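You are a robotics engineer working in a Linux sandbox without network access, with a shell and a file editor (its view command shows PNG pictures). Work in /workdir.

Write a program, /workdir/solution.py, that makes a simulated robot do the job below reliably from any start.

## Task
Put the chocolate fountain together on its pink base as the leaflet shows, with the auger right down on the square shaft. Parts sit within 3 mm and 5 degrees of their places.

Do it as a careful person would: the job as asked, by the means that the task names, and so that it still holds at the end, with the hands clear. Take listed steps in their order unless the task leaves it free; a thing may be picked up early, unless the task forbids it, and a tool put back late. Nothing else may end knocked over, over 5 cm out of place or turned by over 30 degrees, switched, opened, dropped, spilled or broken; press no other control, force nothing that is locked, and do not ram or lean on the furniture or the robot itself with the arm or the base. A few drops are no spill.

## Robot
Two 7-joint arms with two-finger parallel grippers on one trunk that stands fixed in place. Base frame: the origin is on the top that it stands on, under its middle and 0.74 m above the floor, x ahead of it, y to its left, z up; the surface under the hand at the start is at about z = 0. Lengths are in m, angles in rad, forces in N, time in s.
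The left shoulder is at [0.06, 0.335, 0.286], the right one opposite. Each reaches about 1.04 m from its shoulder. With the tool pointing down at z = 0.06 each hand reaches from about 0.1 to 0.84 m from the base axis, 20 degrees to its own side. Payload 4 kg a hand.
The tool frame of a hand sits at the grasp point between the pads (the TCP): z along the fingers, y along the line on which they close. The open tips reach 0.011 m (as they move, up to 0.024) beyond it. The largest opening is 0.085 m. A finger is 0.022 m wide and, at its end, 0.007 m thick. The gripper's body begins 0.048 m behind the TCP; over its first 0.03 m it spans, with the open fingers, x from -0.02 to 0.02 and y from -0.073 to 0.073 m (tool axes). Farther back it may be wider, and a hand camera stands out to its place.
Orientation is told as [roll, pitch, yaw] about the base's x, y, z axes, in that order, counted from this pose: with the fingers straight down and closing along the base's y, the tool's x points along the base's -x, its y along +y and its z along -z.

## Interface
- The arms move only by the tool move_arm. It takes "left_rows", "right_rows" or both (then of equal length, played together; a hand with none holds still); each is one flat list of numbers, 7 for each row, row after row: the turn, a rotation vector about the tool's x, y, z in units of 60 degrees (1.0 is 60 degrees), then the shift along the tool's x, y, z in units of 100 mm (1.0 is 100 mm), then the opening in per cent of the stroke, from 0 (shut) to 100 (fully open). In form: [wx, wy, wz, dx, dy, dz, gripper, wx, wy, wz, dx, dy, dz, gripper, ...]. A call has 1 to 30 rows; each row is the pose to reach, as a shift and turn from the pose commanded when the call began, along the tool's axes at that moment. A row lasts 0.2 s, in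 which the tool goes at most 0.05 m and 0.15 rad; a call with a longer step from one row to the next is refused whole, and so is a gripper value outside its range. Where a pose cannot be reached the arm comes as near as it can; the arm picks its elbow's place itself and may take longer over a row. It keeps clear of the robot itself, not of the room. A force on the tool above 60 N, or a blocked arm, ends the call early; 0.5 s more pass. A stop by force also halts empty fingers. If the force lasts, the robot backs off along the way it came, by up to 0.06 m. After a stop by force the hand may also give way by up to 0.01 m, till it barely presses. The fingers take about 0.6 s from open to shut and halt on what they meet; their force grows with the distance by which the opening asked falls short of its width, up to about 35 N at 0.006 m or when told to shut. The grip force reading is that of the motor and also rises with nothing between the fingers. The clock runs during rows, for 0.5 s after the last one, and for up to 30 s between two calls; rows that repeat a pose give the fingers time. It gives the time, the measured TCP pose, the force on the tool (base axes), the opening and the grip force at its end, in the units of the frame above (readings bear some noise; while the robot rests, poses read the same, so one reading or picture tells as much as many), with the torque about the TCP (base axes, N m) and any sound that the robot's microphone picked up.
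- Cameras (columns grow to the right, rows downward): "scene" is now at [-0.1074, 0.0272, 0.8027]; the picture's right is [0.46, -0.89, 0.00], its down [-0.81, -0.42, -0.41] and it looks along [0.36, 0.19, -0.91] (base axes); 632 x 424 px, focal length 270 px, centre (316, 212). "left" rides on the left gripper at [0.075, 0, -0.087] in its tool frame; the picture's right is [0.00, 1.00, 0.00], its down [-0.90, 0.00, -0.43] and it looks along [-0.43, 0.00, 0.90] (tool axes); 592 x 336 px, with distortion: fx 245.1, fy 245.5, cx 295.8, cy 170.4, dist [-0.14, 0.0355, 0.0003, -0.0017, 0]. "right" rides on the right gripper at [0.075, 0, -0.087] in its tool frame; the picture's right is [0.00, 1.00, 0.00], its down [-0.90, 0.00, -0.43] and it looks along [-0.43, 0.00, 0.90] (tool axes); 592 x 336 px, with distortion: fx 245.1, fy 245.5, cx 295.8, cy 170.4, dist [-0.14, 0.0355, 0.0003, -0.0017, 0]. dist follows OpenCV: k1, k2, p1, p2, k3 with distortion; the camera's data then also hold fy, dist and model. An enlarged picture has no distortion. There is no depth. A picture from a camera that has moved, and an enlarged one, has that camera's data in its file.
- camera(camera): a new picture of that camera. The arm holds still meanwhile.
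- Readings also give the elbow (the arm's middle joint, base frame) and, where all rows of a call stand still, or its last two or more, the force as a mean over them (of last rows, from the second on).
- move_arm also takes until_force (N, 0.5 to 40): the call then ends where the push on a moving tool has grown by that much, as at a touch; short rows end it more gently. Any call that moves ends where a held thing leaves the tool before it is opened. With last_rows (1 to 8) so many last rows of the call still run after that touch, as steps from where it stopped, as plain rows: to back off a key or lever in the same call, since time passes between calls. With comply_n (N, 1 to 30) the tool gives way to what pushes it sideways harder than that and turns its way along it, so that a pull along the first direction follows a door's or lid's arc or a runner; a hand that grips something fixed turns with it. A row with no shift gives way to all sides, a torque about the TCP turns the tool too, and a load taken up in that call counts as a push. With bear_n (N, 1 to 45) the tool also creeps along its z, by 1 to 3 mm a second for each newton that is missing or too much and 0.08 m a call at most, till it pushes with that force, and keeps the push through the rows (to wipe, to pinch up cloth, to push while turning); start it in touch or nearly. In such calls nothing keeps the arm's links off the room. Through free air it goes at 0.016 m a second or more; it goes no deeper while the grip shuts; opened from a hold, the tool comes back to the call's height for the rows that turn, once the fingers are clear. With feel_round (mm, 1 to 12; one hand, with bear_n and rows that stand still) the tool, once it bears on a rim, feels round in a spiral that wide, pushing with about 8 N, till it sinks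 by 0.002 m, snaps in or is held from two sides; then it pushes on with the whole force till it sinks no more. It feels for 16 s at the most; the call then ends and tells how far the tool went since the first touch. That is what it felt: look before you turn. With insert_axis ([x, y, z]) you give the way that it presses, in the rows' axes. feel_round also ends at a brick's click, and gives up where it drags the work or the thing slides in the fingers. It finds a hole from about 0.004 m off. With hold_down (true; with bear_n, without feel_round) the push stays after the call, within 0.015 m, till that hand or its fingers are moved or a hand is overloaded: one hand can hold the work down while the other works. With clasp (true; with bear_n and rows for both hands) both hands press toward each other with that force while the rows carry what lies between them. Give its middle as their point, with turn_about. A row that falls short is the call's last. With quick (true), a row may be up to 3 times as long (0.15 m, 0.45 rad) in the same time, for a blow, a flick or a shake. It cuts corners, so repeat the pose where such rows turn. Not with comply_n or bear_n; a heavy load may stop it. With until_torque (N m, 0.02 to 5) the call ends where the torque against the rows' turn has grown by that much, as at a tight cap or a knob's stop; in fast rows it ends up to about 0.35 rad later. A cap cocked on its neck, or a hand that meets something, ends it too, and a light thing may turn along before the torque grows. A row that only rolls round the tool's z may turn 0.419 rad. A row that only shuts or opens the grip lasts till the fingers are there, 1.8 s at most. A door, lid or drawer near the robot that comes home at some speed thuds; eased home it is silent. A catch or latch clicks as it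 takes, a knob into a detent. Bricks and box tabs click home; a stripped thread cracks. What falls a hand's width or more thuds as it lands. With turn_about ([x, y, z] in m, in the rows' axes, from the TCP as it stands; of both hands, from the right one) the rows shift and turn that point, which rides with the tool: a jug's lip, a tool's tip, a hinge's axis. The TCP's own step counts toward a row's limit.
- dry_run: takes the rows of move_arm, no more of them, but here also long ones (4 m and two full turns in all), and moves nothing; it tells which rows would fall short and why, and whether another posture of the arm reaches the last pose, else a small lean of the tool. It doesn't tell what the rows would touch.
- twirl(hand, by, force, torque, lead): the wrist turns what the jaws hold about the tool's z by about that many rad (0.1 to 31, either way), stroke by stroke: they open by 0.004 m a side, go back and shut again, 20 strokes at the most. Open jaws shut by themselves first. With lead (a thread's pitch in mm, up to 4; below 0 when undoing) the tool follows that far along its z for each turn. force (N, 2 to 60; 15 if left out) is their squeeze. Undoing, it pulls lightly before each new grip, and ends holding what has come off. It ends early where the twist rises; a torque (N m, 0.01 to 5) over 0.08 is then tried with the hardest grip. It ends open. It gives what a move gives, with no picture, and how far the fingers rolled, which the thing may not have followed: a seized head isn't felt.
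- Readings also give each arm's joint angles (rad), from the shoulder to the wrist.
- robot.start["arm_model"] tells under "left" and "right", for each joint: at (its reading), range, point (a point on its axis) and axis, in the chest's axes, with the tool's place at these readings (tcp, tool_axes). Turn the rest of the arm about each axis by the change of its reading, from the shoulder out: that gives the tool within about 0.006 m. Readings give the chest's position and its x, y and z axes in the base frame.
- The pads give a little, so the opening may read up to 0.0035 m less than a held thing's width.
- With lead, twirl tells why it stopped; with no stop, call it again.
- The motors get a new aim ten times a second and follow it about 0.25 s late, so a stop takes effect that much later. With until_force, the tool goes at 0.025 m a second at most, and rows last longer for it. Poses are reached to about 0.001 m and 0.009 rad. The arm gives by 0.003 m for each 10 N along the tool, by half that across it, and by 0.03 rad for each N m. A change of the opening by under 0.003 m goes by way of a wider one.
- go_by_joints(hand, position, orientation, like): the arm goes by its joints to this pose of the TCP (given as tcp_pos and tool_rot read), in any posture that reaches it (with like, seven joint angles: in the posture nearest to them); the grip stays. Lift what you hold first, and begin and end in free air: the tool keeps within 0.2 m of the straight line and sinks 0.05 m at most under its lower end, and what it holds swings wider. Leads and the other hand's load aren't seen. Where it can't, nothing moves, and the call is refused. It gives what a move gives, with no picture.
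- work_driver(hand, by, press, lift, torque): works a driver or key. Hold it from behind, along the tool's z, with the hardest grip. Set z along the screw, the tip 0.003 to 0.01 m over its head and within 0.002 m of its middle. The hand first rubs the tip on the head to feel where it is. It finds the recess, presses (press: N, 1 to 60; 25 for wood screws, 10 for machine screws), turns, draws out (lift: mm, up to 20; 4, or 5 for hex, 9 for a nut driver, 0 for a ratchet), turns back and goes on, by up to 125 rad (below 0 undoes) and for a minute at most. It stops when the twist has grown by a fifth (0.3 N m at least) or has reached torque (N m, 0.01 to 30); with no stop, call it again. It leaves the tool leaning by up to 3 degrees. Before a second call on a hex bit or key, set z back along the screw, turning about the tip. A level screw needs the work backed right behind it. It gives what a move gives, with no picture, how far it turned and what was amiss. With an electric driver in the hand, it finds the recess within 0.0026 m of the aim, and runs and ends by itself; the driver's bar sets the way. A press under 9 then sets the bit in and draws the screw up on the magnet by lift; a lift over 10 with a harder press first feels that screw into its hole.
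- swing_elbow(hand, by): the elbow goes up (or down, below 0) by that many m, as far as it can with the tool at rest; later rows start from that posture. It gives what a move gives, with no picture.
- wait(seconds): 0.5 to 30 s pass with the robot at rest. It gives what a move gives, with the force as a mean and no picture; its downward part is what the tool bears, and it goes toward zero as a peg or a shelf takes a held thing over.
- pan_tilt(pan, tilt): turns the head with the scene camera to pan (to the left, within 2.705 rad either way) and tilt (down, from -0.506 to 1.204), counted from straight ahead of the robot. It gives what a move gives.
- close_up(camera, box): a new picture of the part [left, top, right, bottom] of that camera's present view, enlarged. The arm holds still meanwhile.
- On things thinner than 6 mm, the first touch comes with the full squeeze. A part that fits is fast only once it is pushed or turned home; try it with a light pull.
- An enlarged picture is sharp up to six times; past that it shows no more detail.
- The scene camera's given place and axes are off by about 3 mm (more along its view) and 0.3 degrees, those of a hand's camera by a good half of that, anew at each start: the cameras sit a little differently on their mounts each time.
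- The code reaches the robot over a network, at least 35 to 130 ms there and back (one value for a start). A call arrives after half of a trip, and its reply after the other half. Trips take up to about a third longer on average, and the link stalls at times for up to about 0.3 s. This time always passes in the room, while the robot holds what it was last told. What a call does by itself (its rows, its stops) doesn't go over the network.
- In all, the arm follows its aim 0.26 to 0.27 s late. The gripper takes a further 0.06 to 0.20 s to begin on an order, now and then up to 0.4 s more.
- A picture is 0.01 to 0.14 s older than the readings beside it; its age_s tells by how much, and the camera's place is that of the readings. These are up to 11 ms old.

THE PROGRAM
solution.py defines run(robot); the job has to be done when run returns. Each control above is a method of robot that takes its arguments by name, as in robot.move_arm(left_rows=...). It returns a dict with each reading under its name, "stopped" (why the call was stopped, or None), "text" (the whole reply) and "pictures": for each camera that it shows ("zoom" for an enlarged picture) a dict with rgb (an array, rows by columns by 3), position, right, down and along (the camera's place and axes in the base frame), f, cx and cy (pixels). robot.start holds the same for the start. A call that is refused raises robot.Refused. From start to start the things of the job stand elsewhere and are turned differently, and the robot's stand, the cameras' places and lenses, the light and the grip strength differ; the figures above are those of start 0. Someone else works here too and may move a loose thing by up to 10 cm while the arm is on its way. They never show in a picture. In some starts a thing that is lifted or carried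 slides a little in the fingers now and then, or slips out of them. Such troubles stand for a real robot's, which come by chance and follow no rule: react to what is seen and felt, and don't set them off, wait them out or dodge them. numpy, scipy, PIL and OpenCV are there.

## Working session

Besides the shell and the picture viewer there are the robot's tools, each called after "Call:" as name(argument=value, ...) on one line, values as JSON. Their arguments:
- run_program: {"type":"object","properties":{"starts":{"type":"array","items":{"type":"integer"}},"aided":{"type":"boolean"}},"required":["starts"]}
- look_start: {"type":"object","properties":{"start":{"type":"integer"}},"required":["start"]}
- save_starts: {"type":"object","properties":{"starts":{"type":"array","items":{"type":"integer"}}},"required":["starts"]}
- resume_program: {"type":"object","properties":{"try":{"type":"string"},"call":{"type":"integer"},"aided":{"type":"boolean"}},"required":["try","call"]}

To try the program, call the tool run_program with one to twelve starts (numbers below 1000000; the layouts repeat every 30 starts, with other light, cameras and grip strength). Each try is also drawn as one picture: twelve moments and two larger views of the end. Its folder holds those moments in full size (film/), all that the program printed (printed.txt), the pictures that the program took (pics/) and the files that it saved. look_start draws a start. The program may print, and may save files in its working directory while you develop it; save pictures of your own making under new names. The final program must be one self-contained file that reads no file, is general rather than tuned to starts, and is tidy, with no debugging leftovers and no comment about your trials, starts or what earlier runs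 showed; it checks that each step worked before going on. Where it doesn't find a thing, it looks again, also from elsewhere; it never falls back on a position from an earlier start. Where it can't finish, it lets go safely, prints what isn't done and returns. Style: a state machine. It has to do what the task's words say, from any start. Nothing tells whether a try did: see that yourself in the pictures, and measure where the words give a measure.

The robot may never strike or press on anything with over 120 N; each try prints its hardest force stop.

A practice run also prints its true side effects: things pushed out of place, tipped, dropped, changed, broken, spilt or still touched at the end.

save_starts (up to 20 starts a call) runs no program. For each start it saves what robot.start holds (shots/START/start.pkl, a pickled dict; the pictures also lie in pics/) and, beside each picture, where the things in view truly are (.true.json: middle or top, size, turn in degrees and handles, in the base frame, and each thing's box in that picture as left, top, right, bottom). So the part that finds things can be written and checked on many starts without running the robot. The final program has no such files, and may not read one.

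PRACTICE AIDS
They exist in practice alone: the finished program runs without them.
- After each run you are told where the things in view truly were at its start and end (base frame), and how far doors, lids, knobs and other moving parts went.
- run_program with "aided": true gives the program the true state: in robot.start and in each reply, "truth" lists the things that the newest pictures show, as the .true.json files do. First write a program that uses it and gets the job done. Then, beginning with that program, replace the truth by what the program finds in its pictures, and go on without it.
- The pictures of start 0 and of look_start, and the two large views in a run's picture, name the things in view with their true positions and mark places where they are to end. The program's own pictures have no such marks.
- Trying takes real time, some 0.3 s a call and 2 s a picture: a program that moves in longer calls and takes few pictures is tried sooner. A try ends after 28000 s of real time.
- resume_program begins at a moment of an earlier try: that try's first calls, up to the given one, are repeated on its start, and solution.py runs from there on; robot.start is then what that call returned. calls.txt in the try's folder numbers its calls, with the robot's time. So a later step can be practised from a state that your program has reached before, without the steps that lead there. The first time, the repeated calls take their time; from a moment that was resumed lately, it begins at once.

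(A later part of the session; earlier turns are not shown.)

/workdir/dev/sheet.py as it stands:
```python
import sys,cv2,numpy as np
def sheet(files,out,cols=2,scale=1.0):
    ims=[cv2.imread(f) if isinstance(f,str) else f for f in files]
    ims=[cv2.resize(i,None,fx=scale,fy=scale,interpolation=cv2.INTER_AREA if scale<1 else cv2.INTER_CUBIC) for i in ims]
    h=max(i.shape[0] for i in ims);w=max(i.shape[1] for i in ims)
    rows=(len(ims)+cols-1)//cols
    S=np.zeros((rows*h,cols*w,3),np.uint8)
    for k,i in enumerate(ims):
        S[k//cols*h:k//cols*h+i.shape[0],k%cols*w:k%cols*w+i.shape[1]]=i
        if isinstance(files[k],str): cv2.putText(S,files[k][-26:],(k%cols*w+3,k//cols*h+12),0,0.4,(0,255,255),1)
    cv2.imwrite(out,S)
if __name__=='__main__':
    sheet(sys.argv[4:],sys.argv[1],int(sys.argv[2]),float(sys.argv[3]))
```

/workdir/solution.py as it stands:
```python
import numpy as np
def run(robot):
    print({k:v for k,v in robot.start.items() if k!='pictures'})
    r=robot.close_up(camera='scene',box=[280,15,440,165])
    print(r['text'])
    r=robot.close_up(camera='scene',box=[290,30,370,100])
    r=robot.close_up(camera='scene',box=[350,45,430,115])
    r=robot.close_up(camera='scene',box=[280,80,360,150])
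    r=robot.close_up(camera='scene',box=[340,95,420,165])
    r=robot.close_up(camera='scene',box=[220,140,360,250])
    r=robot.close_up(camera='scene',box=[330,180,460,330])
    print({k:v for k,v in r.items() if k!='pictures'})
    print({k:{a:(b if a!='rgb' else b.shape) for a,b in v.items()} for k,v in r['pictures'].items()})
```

View /workdir/pics/a.png

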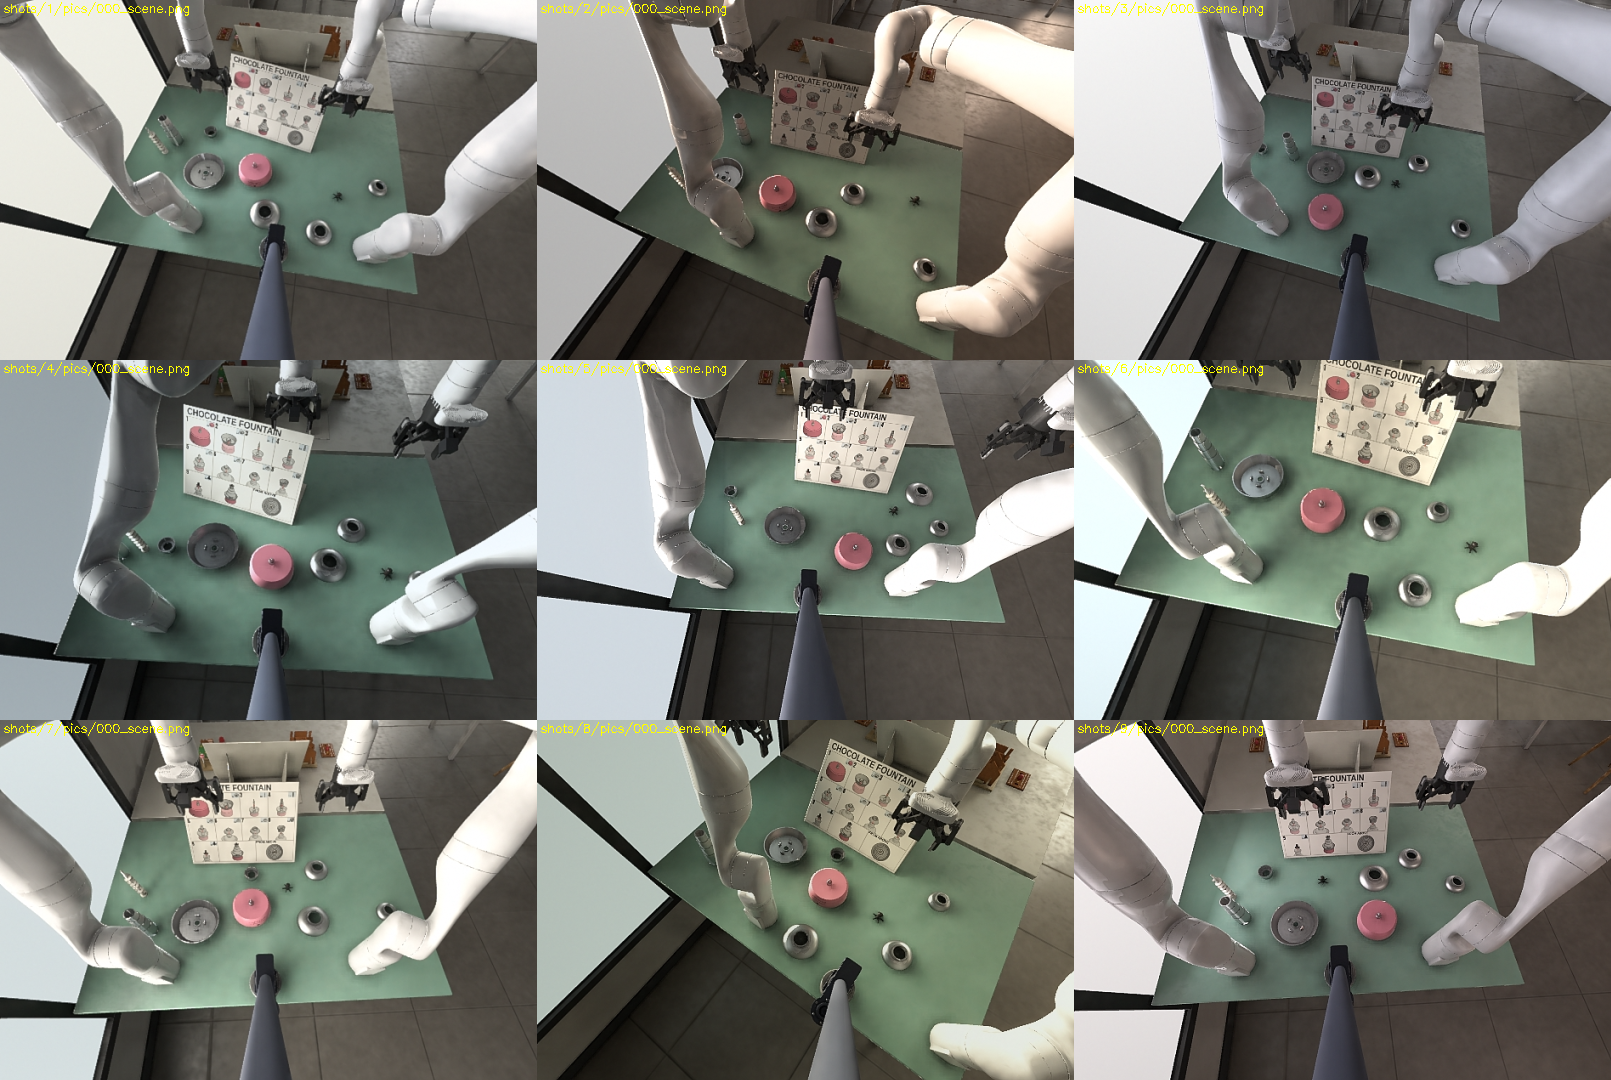

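View /workdir/pics/b.png

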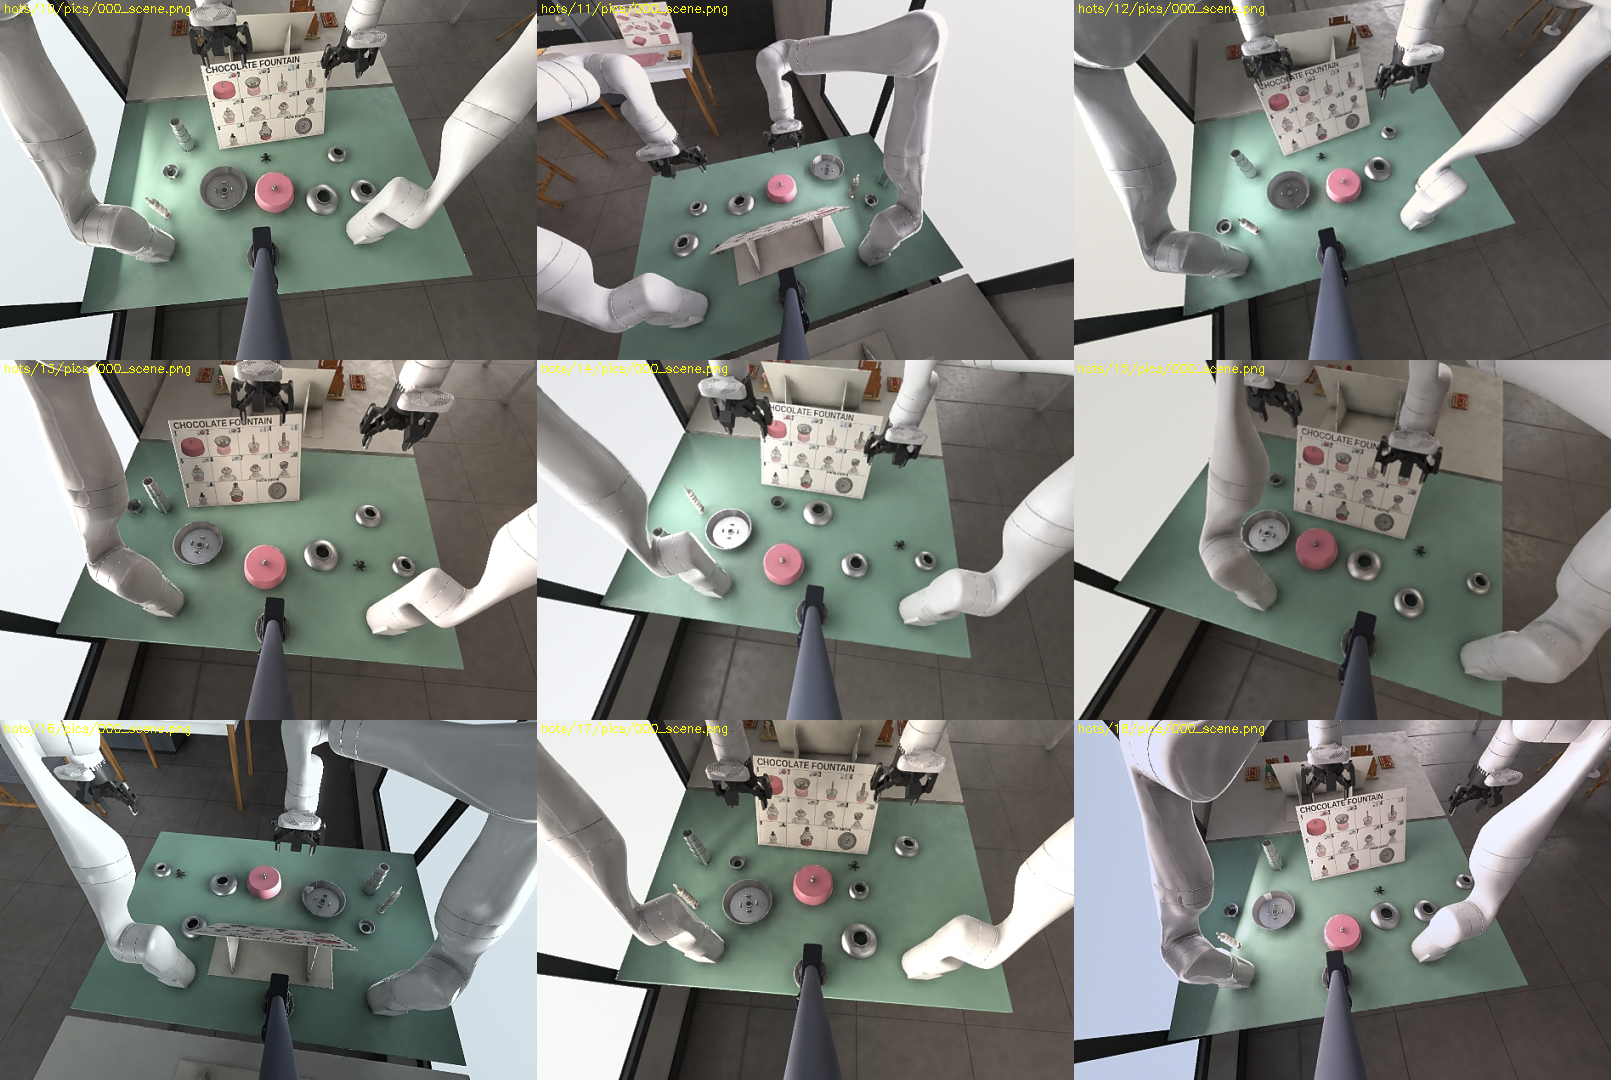

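```bash
cd /workdir; cat > dev/xlib.py <<'E'
import numpy as np, cv2, json, pickle, time
from scipy.spatial.transform import Rotation as Rot
R0=np.diag([-1.,1,-1])
def rmat(rpy): return Rot.from_euler('xyz',rpy).as_matrix()@R0
def rpy(R): return Rot.from_matrix(R@R0).as_euler('xyz')
def Rz(a): return Rot.from_euler('z',a).as_matrix()
def Ry(a): return Rot.from_euler('y',a).as_matrix()
def tool(yaw,tilt=0):
    # tilt>0: the camera side goes up
    return Rz(yaw)@Ry(tilt)@R0
class X:
    def __init__(s,robot):
        s.r=robot; s.last=dict(robot.start); s.grip={'left':100,'right':100}
        s.truth={t['name']:t for t in robot.start.get('truth',[])}
    def up(s,r):
        s.last.update(r)
        for t in r.get('truth',[]): s.truth[t['name']]=t
        return r
    def pose(s,h): return np.array(s.last[h+'_tcp_pos']),rmat(s.last[h+'_tool_rot'])
    def go(s,h,p=None,R=None,grip=None,step=0.04,ast=0.13,**kw):
        p0,Ra=s.pose(h)
        p=p0 if p is None else np.array(p,float); R=Ra if R is None else R
        if grip is not None: s.grip[h]=grip
        d=Ra.T@(p-p0); w=Rot.from_matrix(Ra.T@R).as_rotvec()
        n=max(1,int(np.ceil(max(np.linalg.norm(d)/step,np.linalg.norm(w)/ast))))
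        m=min(n,30)
        rows=[]
        for i in range(1,m+1):
            f=i/n; rows+=list(w*f/(np.pi/3))+list(d*f*10)+[s.grip[h]]
        r=s.up(s.r.move_arm(**{h+'_rows':[float(v) for v in rows]},**kw))
        if n>30 and not r['stopped']: return s.go(h,p,R,None,step,ast,**kw)
        s.show(h,r)
        return r
    def show(s,h,r):
        print(f"t{r['time']:.1f}",h[0],r[h+'_tcp_pos'],r[h+'_tool_rot'],'F',r[h+'_force'],'T',r[h+'_torque'],'o',r[h+'_opening'],r[h+'_grip_force'],'q',r[h+'_joint angles'],r['stopped'] or '')
    def joints(s,h,p,R,like=None):
        kw={} if like is None else {'like':like}
        r=s.up(s.r.go_by_joints(hand=h,position=[float(v) for v in p],orientation=[float(v) for v in rpy(R)],**kw)); s.show(h,r); return r
    def zoom(s,h,pic,P,size):
        P=np.array(P)-pic['position']
        z=P@pic['along']; x=P@pic['right']/z; y=P@pic['down']/z
        k=pic.get('dist',[0,0]); r2=x*x+y*y; g=1+k[0]*r2+k[1]*r2*r2
        u=pic['cx']+pic['f']*x*g; v=pic['cy']+pic['f']*y*g
        a=size/z*pic['f']/2; H,W=pic['rgb'].shape[:2]
        box=[max(0,u-a*W/H),max(0,v-a),min(W,u+a*W/H),min(H,v+a)]
        return s.up(s.r.close_up(camera=h,box=[int(b) for b in box]))['pictures']['zoom']
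E
cat > dev/e1.py <<'E'
def run(robot):
    x=X(robot)
    r=x.go('right',[0.36,-0.25,0.35])
    print(r['text']); print(r.keys(), r['pictures'].keys())
    r=x.up(robot.pan_tilt(pan=0.3,tilt=0.85)); print(r['text'],r['pictures'].keys())
    pic=r['pictures']['scene']
    for y in (0.38,0.27,0.16):
        for z,xx in ((0.19,0.575),(0.06,0.535)):
            x.zoom('scene',pic,[xx,y,z],0.16)
    rows=[0,0,3,0,0,0,100]
    print(robot.dry_run(right_rows=rows))
    print(robot.dry_run(right_rows=[0,0,-3,0,0,0,100]))
    print(robot.dry_run(left_rows=[0,0,-3,0,0,0,100]))
    print(robot.dry_run(left_rows=[0,0,3,0,0,0,100]))
E
cat dev/xlib.py dev/e1.py > solution.py
```

```text
(no output)
```

Call:
run_program(starts=[0], aided=true)

```text
start 0: the program crashed; ended at 4 s after 2 calls; force stops 0; side effects: none; picture: runs/003_start0/film.png
truly, at the start (base frame, m): fountain base middle [0.147, 0.201, 0.042], turned -1.0 degrees; fountain basin middle [0.224, 0.433, 0.018], turned 81.0 degrees; fountain auger middle [0.376, 0.555, 0.083], turned -59.0 degrees; fountain tower middle [0.307, 0.249, 0.078], turned -26.0 degrees; large fountain tier middle [0.26, 0.042, 0.018], turned -97.0 degrees; middle fountain tier middle [0.295, -0.145, 0.016], turned -124.0 degrees; small fountain tier middle [0.114, -0.229, 0.015], turned -2.0 degrees; fountain crown middle [0.175, 0.661, 0.014], turned -137.0 degrees; auger stabiliser middle [0.351, 0.171, 0.017], turned 17.0 degrees; leaflet middle [0.599, 0.272, 0.133], turned -89.0 degrees
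truly, at the end (base frame, m): fountain base middle [0.147, 0.201, 0.042], turned -1.0 degrees; fountain basin middle [0.224, 0.433, 0.018], turned 81.0 degrees; fountain auger middle [0.376, 0.555, 0.083], turned -59.0 degrees; fountain tower middle [0.307, 0.249, 0.078], turned -26.0 degrees; large fountain tier middle [0.26, 0.042, 0.018], turned -97.0 degrees; middle fountain tier middle [0.295, -0.145, 0.016], turned -124.0 degrees; small fountain tier middle [0.114, -0.229, 0.015], turned -2.0 degrees; auger stabiliser middle [0.351, 0.171, 0.017], turned 17.0 degrees; leaflet middle [0.599, 0.272, 0.133], turned -89.0 degrees
t2.8 r [0.3602, -0.2497, 0.3506] [0.0, 0.0, 0.0] F [0.4, -0.4, -0.4] T [0.04, -0.01, -0.01] o 0.0851 0.1 q [0.48, -0.005, 0.222, 1.724, 0.002, 1.422, 2.883] 
time: 2.8
left_tcp_pos: [0.4023, 0.5127, 0.335]
left_tool_rot: [0.0, 0.0, 0.0]
left_force: [0.4, -0.1, 0.5]
left_torque: [-0.04, 0.01, 0.01]
left_opening: 0.0853
left_grip_force: 0.0
left_joint angles: [-0.08, 0.194, 0.513, 1.573, -0.096, 1.401, -2.541]
left_elbow: [0.1432, 0.3407, 0.6959]
right_tcp_pos: [0.3602, -0.2497, 0.3506]
right_tool_rot: [0.0, 0.0, 0.0]
right_force: [0.4, -0.4, -0.4]
right_torque: [0.04, -0.01, -0.01]
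right_opening: 0.0851
right_grip_force: 0.1
right_joint angles: [0.48, -0.005, 0.222, 1.724, 0.002, 1.422, 2.883]
right_elbow: [0.0613, -0.3367, 0.7085]
right joints allow a turn about the tool's z of: [5.934, -0.175]
chest position: [0.0001, -0.0001, 0.2859]
chest axes: [[1.0, 0.0, 0.0], [0.0, 1.0, 0.0], [0.0, 0.0, 1.0]]
head pan, tilt: [0.478, 1.154]
dict_keys(['stopped', 'text', 'time', 'left_tcp_pos', 'left_tool_rot', 'left_force', 'left_torque', 'left_opening', 'left_grip_force', 'left_joint angles', 'left_elbow', 'right_tcp_pos', 'right_tool_rot', 'right_force', 'right_torque', 'right_opening', 'right_grip_force', 'right_joint angles', 'right_elbow', "right joints allow a turn about the tool's z of", 'chest position', 'chest axes', 'head pan, tilt', 'truth', 'pictures']) dict_keys([])
time: 4.0
left_tcp_pos: [0.4023, 0.5127, 0.3349]
left_tool_rot: [0.0, 0.0, 0.0]
left_force: [0.1, 0.5, -0.3]
left_torque: [-0.03, -0.02, 0.0]
left_opening: 0.0853
left_grip_force: 0.0
left_joint angles: [-0.08, 0.194, 0.513, 1.573, -0.096, 1.401, -2.541]
left_elbow: [0.1432, 0.3407, 0.6959]
right_tcp_pos: [0.3602, -0.2497, 0.3507]
right_tool_rot: [0.0, 0.0, 0.0]
right_force: [-0.1, -0.2, -0.6]
right_torque: [0.01, -0.02, 0.01]
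right_opening: 0.0851
right_grip_force: 0.1
right_joint angles: [0.48, -0.007, 0.222, 1.724, 0.002, 1.422, 2.883]
right_elbow: [0.0602, -0.3374, 0.7081]
chest position: [0.0001, -0.0001, 0.2859]
chest axes: [[1.0, 0.0, 0.0], [0.0, 1.0, 0.0], [0.0, 0.0, 1.0]]
head pan, tilt: [0.3, 0.85] dict_keys([])
Traceback (most recent call last):
  File "solution.py", line 52, in run
    pic=r['pictures']['scene']
        ~~~~~~~~~~~~~^^^^^^^^^
KeyError: 'scene'
```

```bash
cd /workdir; cat > dev/e1.py <<'E'
def run(robot):
    x=X(robot); T=x.truth
    r=x.go('right',[0.36,-0.25,0.35])
    r=x.up(robot.pan_tilt(pan=0.3,tilt=0.85))
    pic=robot.camera(camera='scene')['pictures']['scene']
    for z,xx in ((0.18,0.575),(0.07,0.535)):
        for y in (0.37,0.27,0.17):
            x.zoom('scene',pic,[xx,y,z],0.15)
    for rows in ([0,0,3,0,0,0,100],[0,0,-3,0,0,0,100]):
        print(robot.dry_run(right_rows=rows)['text'])
        print(robot.dry_run(left_rows=rows)['text'])
    x.go('right',[0.25,-0.1,0.3])
    x.go('right',[0.2,-0.05,0.2])
    pic=robot.camera(camera='right')['pictures']['right']
    for n,sz in (('large fountain tier',.14),('middle fountain tier',.12),('auger stabiliser',.07),('fountain tower',.2)):
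        x.zoom('right',pic,T[n]['centre'],sz)
    x.go('right',[0.35,-0.1,0.3])
    x.go('left',[0.3,0.55,0.3])
    x.go('left',[0.22,0.62,0.22])
    pic=robot.camera(camera='left')['pictures']['left']
    for n,sz in (('fountain crown',.08),('fountain auger',.2),('fountain basin',.2)):
        x.zoom('left',pic,T[n]['centre'],sz)
E
cat dev/xlib.py dev/e1.py > solution.py
```

```text
(no output)
```

Call:
run_program(starts=[0], aided=true)

```text
start 0: the program ran to its end; ended at 15 s after 27 calls; force stops 0; side effects: none; picture: runs/004_start0/film.png
truly, at the start (base frame, m): fountain base middle [0.147, 0.201, 0.042], turned -1.0 degrees; fountain basin middle [0.224, 0.433, 0.018], turned 81.0 degrees; fountain auger middle [0.376, 0.555, 0.083], turned -59.0 degrees; fountain tower middle [0.307, 0.249, 0.078], turned -26.0 degrees; large fountain tier middle [0.26, 0.042, 0.018], turned -97.0 degrees; middle fountain tier middle [0.295, -0.145, 0.016], turned -124.0 degrees; small fountain tier middle [0.114, -0.229, 0.015], turned -2.0 degrees; fountain crown middle [0.175, 0.661, 0.014], turned -137.0 degrees; auger stabiliser middle [0.351, 0.171, 0.017], turned 17.0 degrees; leaflet middle [0.599, 0.272, 0.133], turned -89.0 degrees
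truly, at the end (base frame, m): fountain base middle [0.147, 0.201, 0.042], turned -1.0 degrees; fountain basin middle [0.224, 0.433, 0.018], turned 81.0 degrees; fountain auger middle [0.376, 0.555, 0.083], turned -59.0 degrees; fountain tower middle [0.307, 0.249, 0.078], turned -26.0 degrees; large fountain tier middle [0.26, 0.042, 0.018], turned -97.0 degrees; middle fountain tier middle [0.295, -0.145, 0.016], turned -124.0 degrees; small fountain tier middle [0.114, -0.229, 0.015], turned -2.0 degrees; fountain crown middle [0.175, 0.661, 0.014], turned -137.0 degrees; auger stabiliser middle [0.351, 0.171, 0.017], turned 17.0 degrees
t2.8 r [0.36, -0.2492, 0.3503] [0.0, 0.0, 0.0] F [0.5, -0.4, -0.5] T [0.04, 0.0, -0.01] o 0.0851 0.1 q [0.48, -0.007, 0.22, 1.726, 0.002, 1.422, 2.882] 
every row is in reach
every row is in reach
right hand would fall short: row 1 (row 1: joint 6, 7 at its end (1 is at the shoulder); short by 0.002 m and 1.676 rad; another posture of the arm reaches the last pose)
left hand would fall short: row 1 (row 1: joint 6, 7 at its end (1 is at the shoulder); short by 0.001 m and 1.623 rad; another posture of the arm reaches the last pose)
t6.9 r [0.2489, -0.0996, 0.2988] [0.0, 0.0, 0.0] F [-0.3, 1.0, -0.4] T [0.01, 0.01, -0.03] o 0.0851 0.1 q [0.757, 0.002, -0.12, 1.887, 0.0, 1.251, 2.264] 
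t8.3 r [0.1999, -0.0509, 0.2011] [-0.003, 0.0, 0.0] F [1.0, 0.5, 0.4] T [-0.05, 0.02, 0.01] o 0.0851 0.1 q [0.972, 0.157, -0.15, 2.068, 0.031, 0.922, 2.004] 
t10.9 r [0.348, -0.1025, 0.2975] [0.0, 0.0, 0.0] F [0.2, -0.3, 0.9] T [-0.01, 0.02, -0.01] o 0.0851 0.1 q [0.66, 0.161, -0.007, 1.714, 0.002, 1.267, 2.475] 
t12.2 l [0.3007, 0.5503, 0.3002] [0.0, -0.002, 0.0] F [-0.6, 0.2, -0.1] T [0.01, -0.02, 0.0] o 0.0853 0.2 q [-0.195, 0.056, 0.588, 1.834, -0.035, 1.26, -2.347] 
t14.4 l [0.2182, 0.6195, 0.2216] [0.0, 0.0, 0.0] F [-0.1, -1.0, -0.3] T [0.01, 0.0, -0.02] o 0.0853 0.0 q [-0.456, 0.175, 0.723, 2.005, -0.136, 1.009, -1.897]
```

```bash
cd /workdir; ls runs/004_start0/pics/*.png | xargs -n1 basename | tr '\n' ' '; python3 dev/sheet.py pics/a.png 3 1 runs/004_start0/pics/00[2-7]_zoom.png; python3 dev/sheet.py pics/b.png 3 1 runs/004_start0/pics/{008_right,009_zoom,010_zoom,011_zoom,012_zoom,013_left,014_zoom,015_zoom,016_zoom}.png
```

```text
000_left.png 000_right.png 000_scene.png 003_scene.png 004_zoom.png 005_zoom.png 006_zoom.png 007_zoom.png 008_zoom.png 009_zoom.png 016_right.png 017_zoom.png 018_zoom.png 019_zoom.png 020_zoom.png 025_left.png 026_zoom.png 027_zoom.png 028_zoom.png [ WARN:0@0.011] global loadsave.cpp:275 findDecoder imread_('runs/004_start0/pics/008_right.png'): can't open/read file: check file path/integrity
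[ WARN:0@0.023] global loadsave.cpp:275 findDecoder imread_('runs/004_start0/pics/010_zoom.png'): can't open/read file: check file path/integrity
[ WARN:0@0.023] global loadsave.cpp:275 findDecoder imread_('runs/004_start0/pics/011_zoom.png'): can't open/read file: check file path/integrity
[ WARN:0@0.023] global loadsave.cpp:275 findDecoder imread_('runs/004_start0/pics/012_zoom.png'): can't open/read file: check file path/integrity
[ WARN:0@0.023] global loadsave.cpp:275 findDecoder imread_('runs/004_start0/pics/013_left.png'): can't open/read file: check file path/integrity
[ WARN:0@0.023] global loadsave.cpp:275 findDecoder imread_('runs/004_start0/pics/014_zoom.png'): can't open/read file: check file path/integrity
[ WARN:0@0.023] global loadsave.cpp:275 findDecoder imread_('runs/004_start0/pics/015_zoom.png'): can't open/read file: check file path/integrity
[ WARN:0@0.023] global loadsave.cpp:275 findDecoder imread_('runs/004_start0/pics/016_zoom.png'): can't open/read file: check file path/integrity
Traceback (most recent call last):
  File "/workdir/dev/sheet.py", line 13, in <module>
    sheet(sys.argv[4:],sys.argv[1],int(sys.argv[2]),float(sys.argv[3]))
    ~~~~~^^^^^^^^^^^^^^^^^^^^^^^^^^^^^^^^^^^^^^^^^^^^^^^^^^^^^^^^^^^^^^
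  File "/workdir/dev/sheet.py", line 4, in sheet
    ims=[cv2.resize(i,None,fx=scale,fy=scale,interpolation=cv2.INTER_AREA if scale<1 else cv2.INTER_CUBIC) for i in ims]
         ~~~~~~~~~~^^^^^^^^^^^^^^^^^^^^^^^^^^^^^^^^^^^^^^^^^^^^^^^^^^^^^^^^^^^^^^^^^^^^^^^^^^^^^^^^^^^^^^^
cv2.error: OpenCV(4.12.0) /io/opencv/modules/imgproc/src/resize.cpp:4208: error: (-215:Assertion failed) !ssize.empty() in function 'resize'
```

View /workdir/pics/a.png

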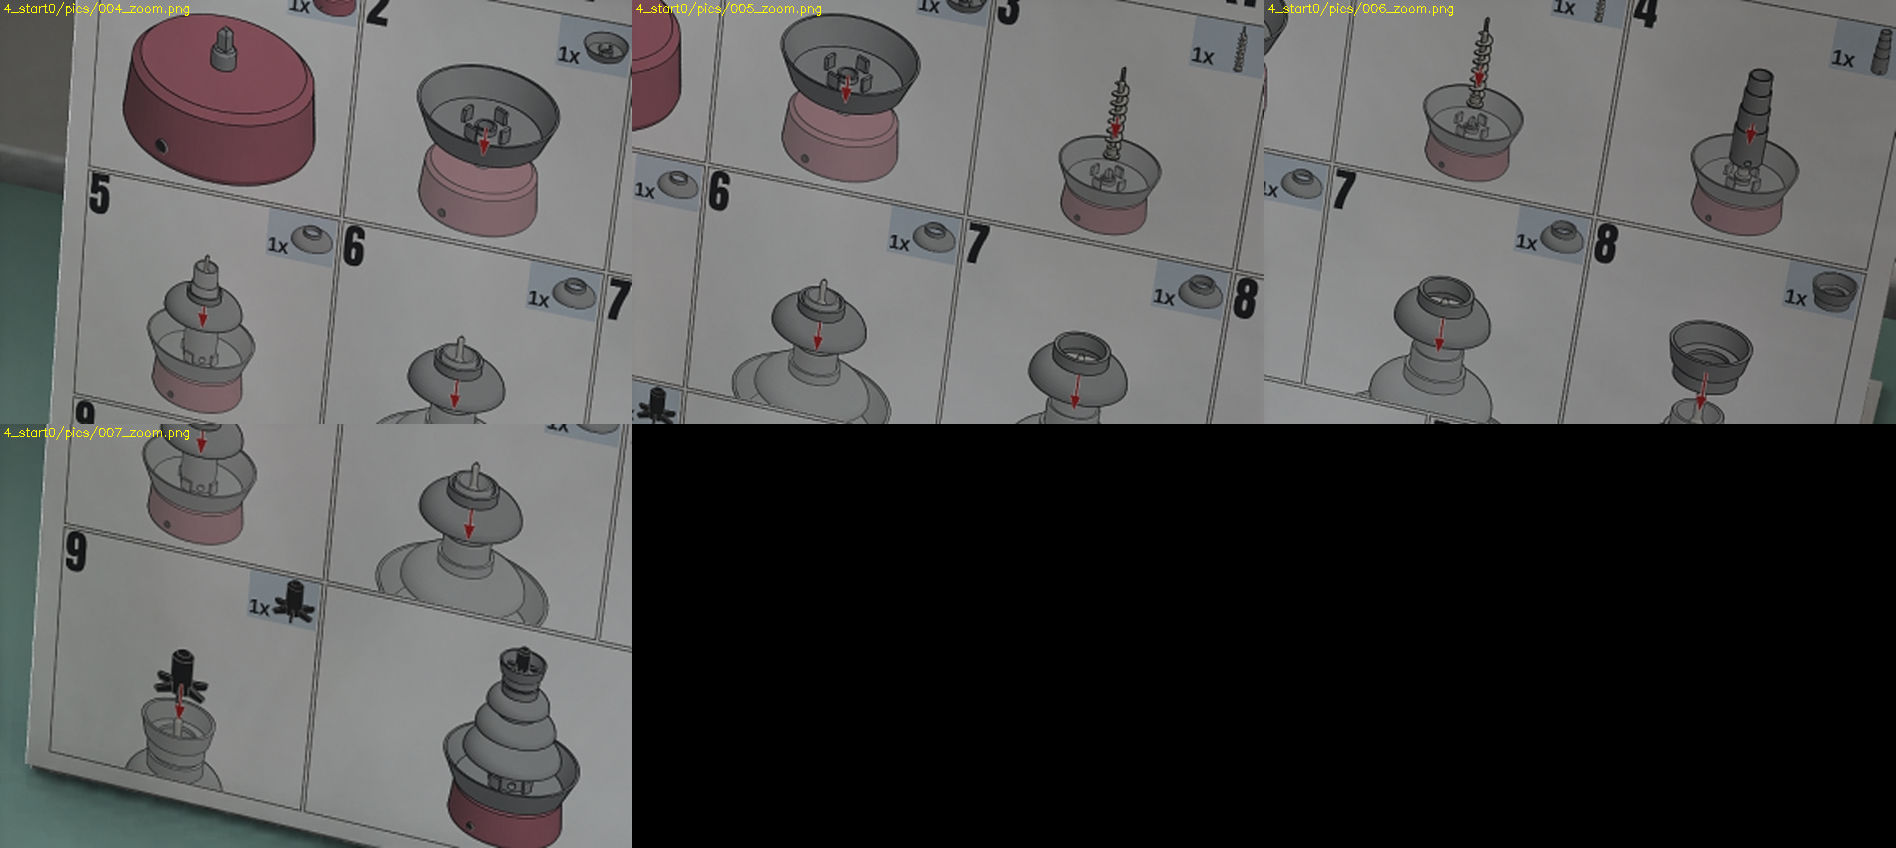

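View /workdir/pics/b.png

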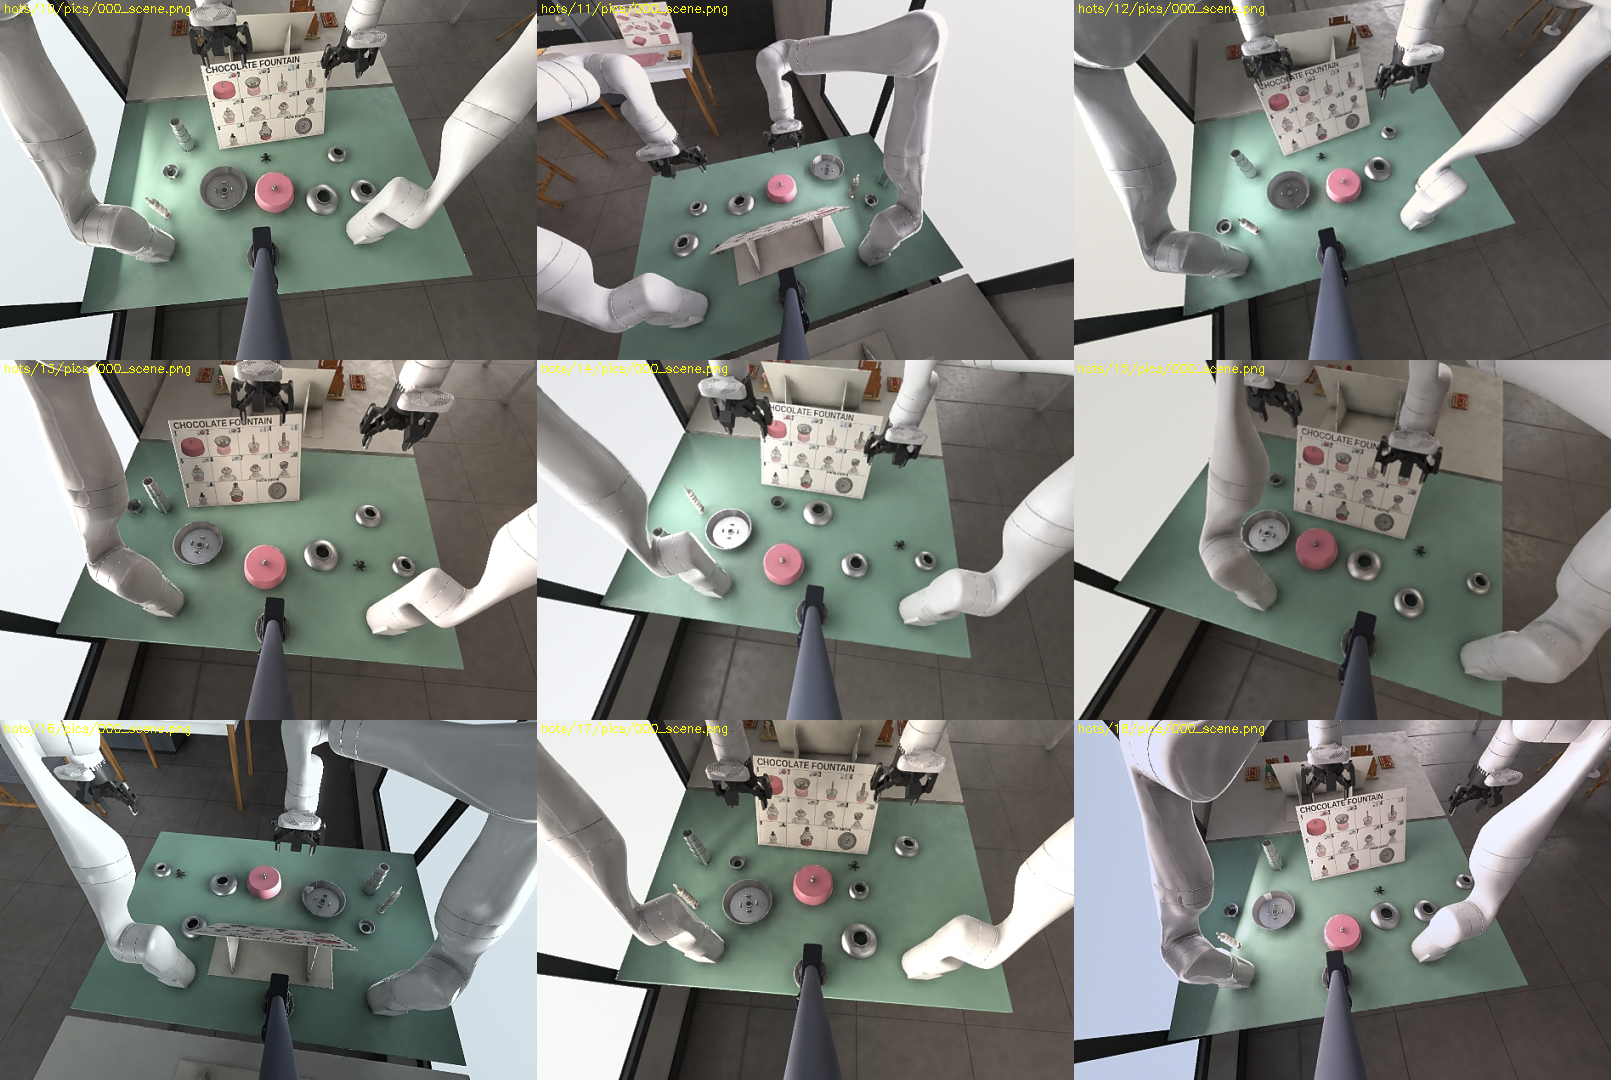

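```bash
cd /workdir; python3 dev/sheet.py pics/b.png 3 1 runs/004_start0/pics/{016_right,017_zoom,018_zoom,019_zoom,020_zoom,025_left,026_zoom,027_zoom,028_zoom}.png; cat runs/004_start0/pics/017_zoom.json; cat runs/004_start0/calls.txt | cut -c1-150 | head -20
```

```text
{"position": [0.1249, -0.0513, 0.2882], "right": [0.0002, 1.0, -0.0022], "down": [0.9023, 0.0008, 0.431], "along": [0.431, -0.0021, -0.9023], "f": 662.2, "cx": 71.7, "cy": 156.7, "age_s": 0.048}1 2.8 s move_arm
2 4.0 s pan_tilt
3 4.1 s camera
4 4.1 s close_up
5 4.2 s close_up
6 4.2 s close_up
7 4.3 s close_up
8 4.4 s close_up
9 4.4 s close_up
10 4.5 s dry_run
11 4.5 s dry_run
12 4.5 s dry_run
13 4.6 s dry_run
14 6.9 s move_arm
15 8.3 s move_arm
16 8.3 s camera
17 8.4 s close_up
18 8.4 s close_up
19 8.5 s close_up
20 8.6 s close_up
```

View /workdir/pics/b.png

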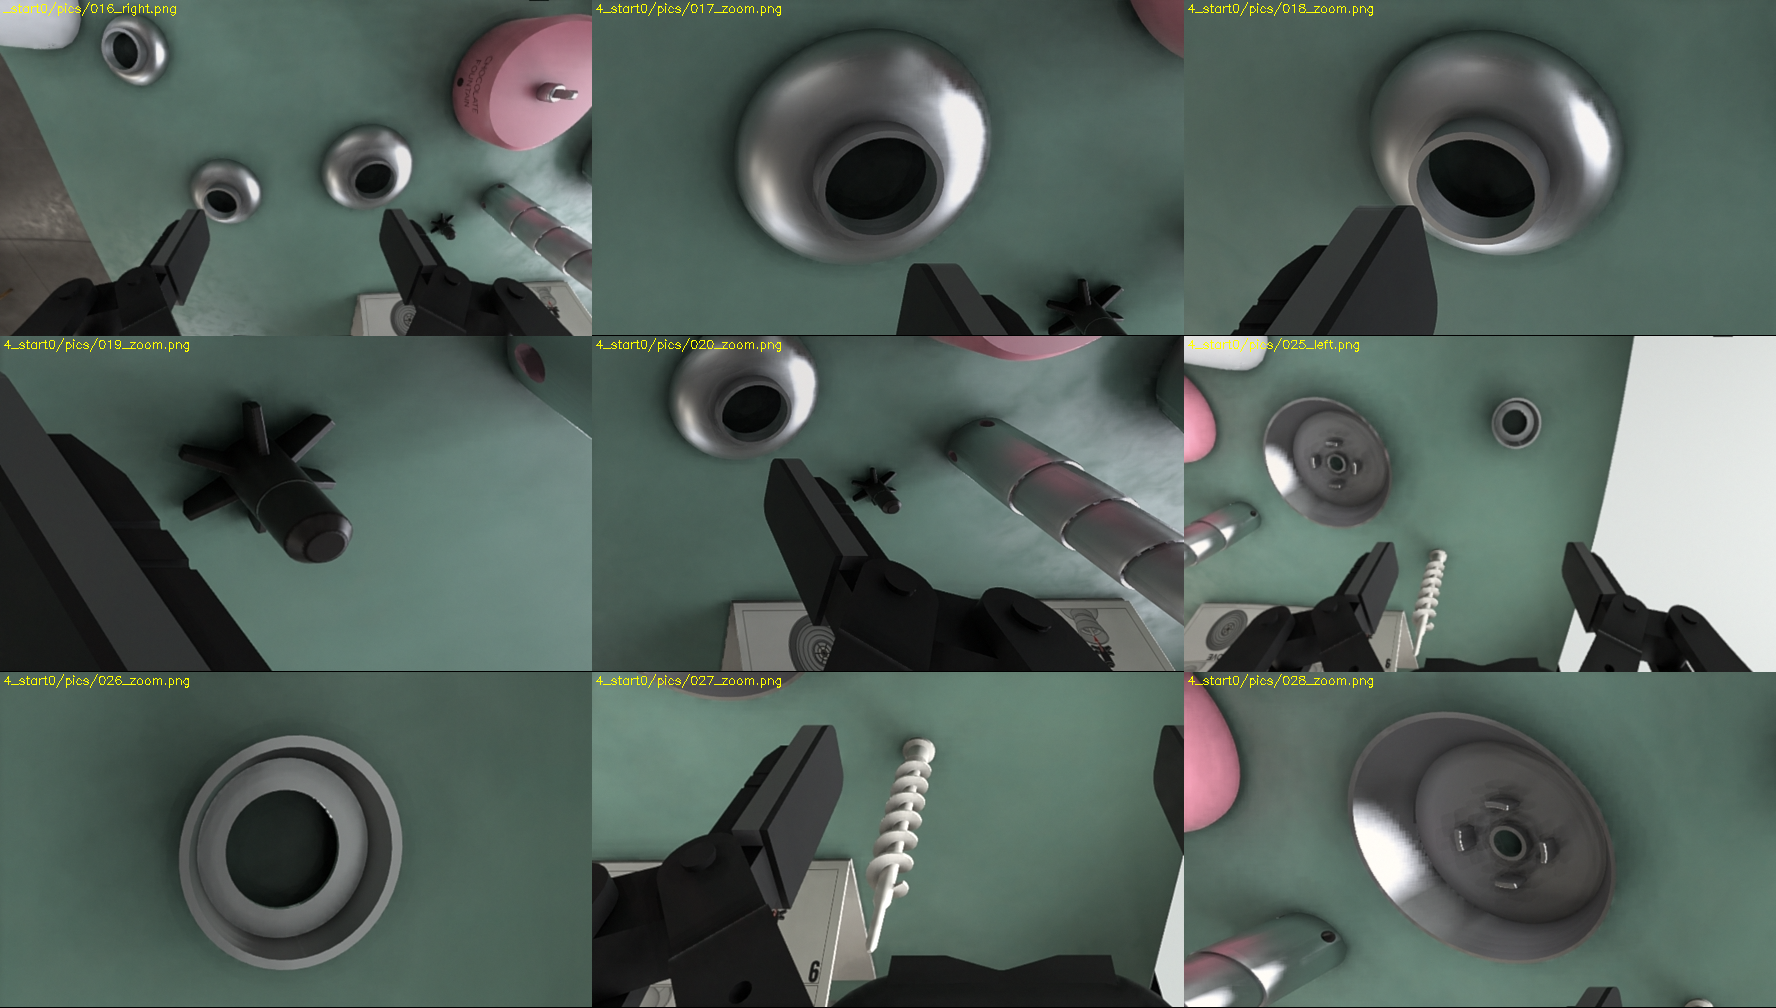

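```bash
cd /workdir; cat > dev/k1.py <<'E'
import pickle,numpy as np,re,json
from scipy.spatial.transform import Rotation as Rot
np.set_printoptions(precision=4,suppress=True,linewidth=150)
for s in (0,1,2):
  st=pickle.load(open(f'shots/{s}/start.pkl','rb'))
  for h in ('left','right'):
    m=st['arm_model'][h]
    P=np.array(m['point']);A=np.array(m['axis']);tcp=np.array(m['tcp']);T=np.array(m['tool_axes']).T
    # bring to zero
    pts=np.vstack([P,tcp]); A=A.copy()
    for j in range(7):
        R=Rot.from_rotvec(-m['at'][j]*A[j]/np.linalg.norm(A[j])).as_matrix()
        pts[j:]=(pts[j:]-pts[j])@R.T+pts[j]; A[j:]=A[j:]@R.T; T=R@T
    if s==0: print(h);print(np.c_[pts[:7],A]);print(pts[7]);print(T)
    print(s,h,np.array(m['tcp'])+st['chest position']-st[h+'_tcp_pos'],pts[7])
    c=st['pictures'][h]; print(np.diag([-1,1,-1])@(c['position']-st[h+'_tcp_pos']),np.diag([-1,1,-1])@c['along'],c['f'],c['fy'],c['cx'],c['cy'],c['dist'],c['rgb'].shape, st['pictures']['scene']['rgb'].shape)
E
python3 dev/k1.py
```

```text
left
[[ 0.06    0.33   -0.1283  0.      0.     -1.    ]
 [ 0.06    0.3354  0.     -0.      1.     -0.    ]
 [ 0.06    0.3418  0.2104  0.     -0.      1.    ]
 [ 0.06    0.3354  0.4208  0.      1.     -0.    ]
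 [ 0.06    0.329   0.6292 -0.0001  0.      1.    ]
 [ 0.06    0.3288  0.7352 -0.      1.     -0.0001]
 [ 0.0599  0.3287  0.9027 -0.0001  0.0001  1.    ]]
[0.0599 0.3288 1.0447]
[[-1.      0.0001 -0.0001]
 [-0.0001 -1.      0.0001]
 [-0.0001  0.0001  1.    ]]
0 left [ 0.0001 -0.0002  0.0001] [0.0599 0.3288 1.0447]
[ 0.0751 -0.0008 -0.0874] [-0.431  -0.0004  0.9023] 245.1 245.5 295.8 170.4 [-0.14    0.0355  0.0003 -0.0017  0.    ] (336, 592, 3) (424, 632, 3)
right
[[ 0.06   -0.33   -0.1283  0.      0.      1.    ]
 [ 0.06   -0.3353  0.     -0.0001  1.     -0.    ]
 [ 0.06   -0.3417  0.2104  0.0001  0.     -1.    ]
 [ 0.06   -0.3354  0.4208 -0.0001  1.0001  0.    ]
 [ 0.06   -0.329   0.6293  0.      0.     -1.    ]
 [ 0.06   -0.3288  0.7352 -0.0001  1.      0.    ]
 [ 0.0599 -0.3286  0.9027  0.0001 -0.     -1.    ]]
[ 0.0599 -0.3286  1.0447]
[[-1.      0.0001 -0.0001]
 [-0.0001 -1.      0.    ]
 [-0.0001  0.      1.    ]]
0 right [ 0.     -0.0001  0.0002] [ 0.0599 -0.3286  1.0447]
[ 0.0752 -0.0008 -0.087 ] [-0.4312 -0.0001  0.9022] 245.1 245.5 295.8 170.4 [-0.14    0.0355  0.0003 -0.0017  0.    ] (336, 592, 3) (424, 632, 3)
1 left [ 0.0001 -0.0002  0.0001] [0.06   0.3286 1.0446]
[ 0.0745 -0.0007 -0.0874] [-0.4305  0.0002  0.9026] 245.1 245.5 295.8 170.4 [-0.14    0.0355  0.0003 -0.0017  0.    ] (336, 592, 3) (424, 632, 3)
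1 right [ 0.0001 -0.0003  0.0002] [ 0.0601 -0.3287  1.0446]
[ 0.0746 -0.0007 -0.0871] [-0.4305  0.0007  0.9026] 245.1 245.5 295.8 170.4 [-0.14    0.0355  0.0003 -0.0017  0.    ] (336, 592, 3) (424, 632, 3)
2 left [ 0.0002 -0.0001 -0.0001] [0.06   0.3286 1.0447]
[ 0.0752  0.001  -0.0874] [-0.4314 -0.0007  0.9021] 245.1 245.5 295.8 170.4 [-0.14    0.0355  0.0003 -0.0017  0.    ] (336, 592, 3) (424, 632, 3)
2 right [ 0.0002 -0.0001  0.    ] [ 0.06   -0.3288  1.0447]
[ 0.075   0.0006 -0.087 ] [-0.4314 -0.0006  0.9021] 245.1 245.5 295.8 170.4 [-0.14    0.0355  0.0003 -0.0017  0.    ] (336, 592, 3) (424, 632, 3)
```

```bash
cd /workdir; cat >> dev/xlib.py <<'E'
LIM=np.array([3.054,2.199,3.054,2.53,3.054,2.042,3.054])
SIGN={'left':np.array([-1,1,1,1,1,1,1.]),'right':np.array([1,1,-1,1,-1,1,-1.])}
SH={'left':np.array([.06,.33,.286]),'right':np.array([.06,-.33,.286])}
def wrap(a): return (a+np.pi)%(2*np.pi)-np.pi
def ik(h,p,R,sw,flip2=False,flip6=False):
    S=SH[h]; W=np.array(p)-R[:,2]*0.3095; d=W-S; L=np.linalg.norm(d); a,b=.4208,.3143
    if not 0.245<L<a+b-.005: return None
    n=d/L; u=np.array([0,0,1.])-n*n[2]; u/=np.linalg.norm(u); v=np.cross(n,u)
    c=(a*a+L*L-b*b)/(2*L); E=S+n*c+np.sqrt(a*a-c*c)*(u*np.cos(sw)+v*np.sin(sw))
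    e=(E-S)/a; f=(W-E)/b
    t1=np.arctan2(e[1],e[0]); t2=np.arccos(e[2])
    if flip2: t1=wrap(t1+np.pi); t2=-t2
    M=Rz(t1)@Ry(t2); g=M.T@f; t3=np.arctan2(g[1],g[0]); t4=np.arccos(g[2])
    M=M@Rz(t3)@Ry(t4); g=M.T@R[:,2]; t5=np.arctan2(g[1],g[0]); t6=np.arccos(g[2])
    if flip6: t5=wrap(t5+np.pi); t6=-t6
    M=M@Rz(t5)@Ry(t6); g=M.T@(-R[:,0]); t7=np.arctan2(g[1],g[0])
    return np.array([t1,t2,t3,t4,t5,t6,t7])*SIGN[h]
def best_ik(h,p,R):
    best=None
    for sw in np.arange(-1.5,1.51,.1):
        for f2 in (0,1):
            for f6 in (0,1):
                q=ik(h,p,R,sw,f2,f6)
                if q is None: continue
                m=(LIM-abs(q)).min()
                if m<0.05: continue
                c=abs(sw)+3*max(0,.4-m)+.1*abs(q[0])+.1*abs(q[2])+.1*abs(q[4])
                if best is None or c<best[0]: best=(c,q)
    return None if best is None else [round(float(v),3) for v in best[1]]
E
cat > dev/k2.py <<'E'
exec(open('dev/xlib.py').read())
print(best_ik('left',[0.4023, 0.5126, 0.335],tool(0)))
print(best_ik('right',[0.3759, 0.0171, 0.3047],tool(0)))
for yaw in (-90,-110,-130):
  for t in (90,110,130,150):
    print(yaw,t,best_ik('right',[0.38,0.0,0.36],tool(np.radians(yaw),np.radians(t))))
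print(best_ik('left',[0.4,.1,.45],tool(np.pi)))
E
python3 dev/k2.py
```

```text
[-0.49, 0.188, 0.0, 1.559, -0.0, 1.395, -2.652]
[0.832, 0.392, -0.0, 1.372, 0.0, 1.377, 2.309]
-90 90 [0.064, 0.512, -0.0, 2.257, 1.511, -1.548, -0.372]
-90 110 [0.022, 0.84, -0.134, 2.273, 1.454, -1.817, -0.022]
-90 130 [-0.168, 1.242, -0.593, 2.17, 1.565, -1.717, 0.236]
-90 150 [-0.172, 1.628, -0.908, 1.979, 1.752, -1.647, 0.304]
-110 90 None
-110 110 None
-110 130 [-0.031, 1.298, -0.558, 2.381, 1.338, -1.93, 0.734]
-110 150 [-0.137, 1.704, -0.939, 2.097, -1.5, 1.669, -2.362]
-130 90 None
-130 110 None
-130 130 None
-130 150 [-0.072, 1.838, -1.04, 2.15, -1.554, 1.695, -1.892]
[0.595, 0.248, 0.0, 1.113, -0.0, 1.781, -0.595]
```

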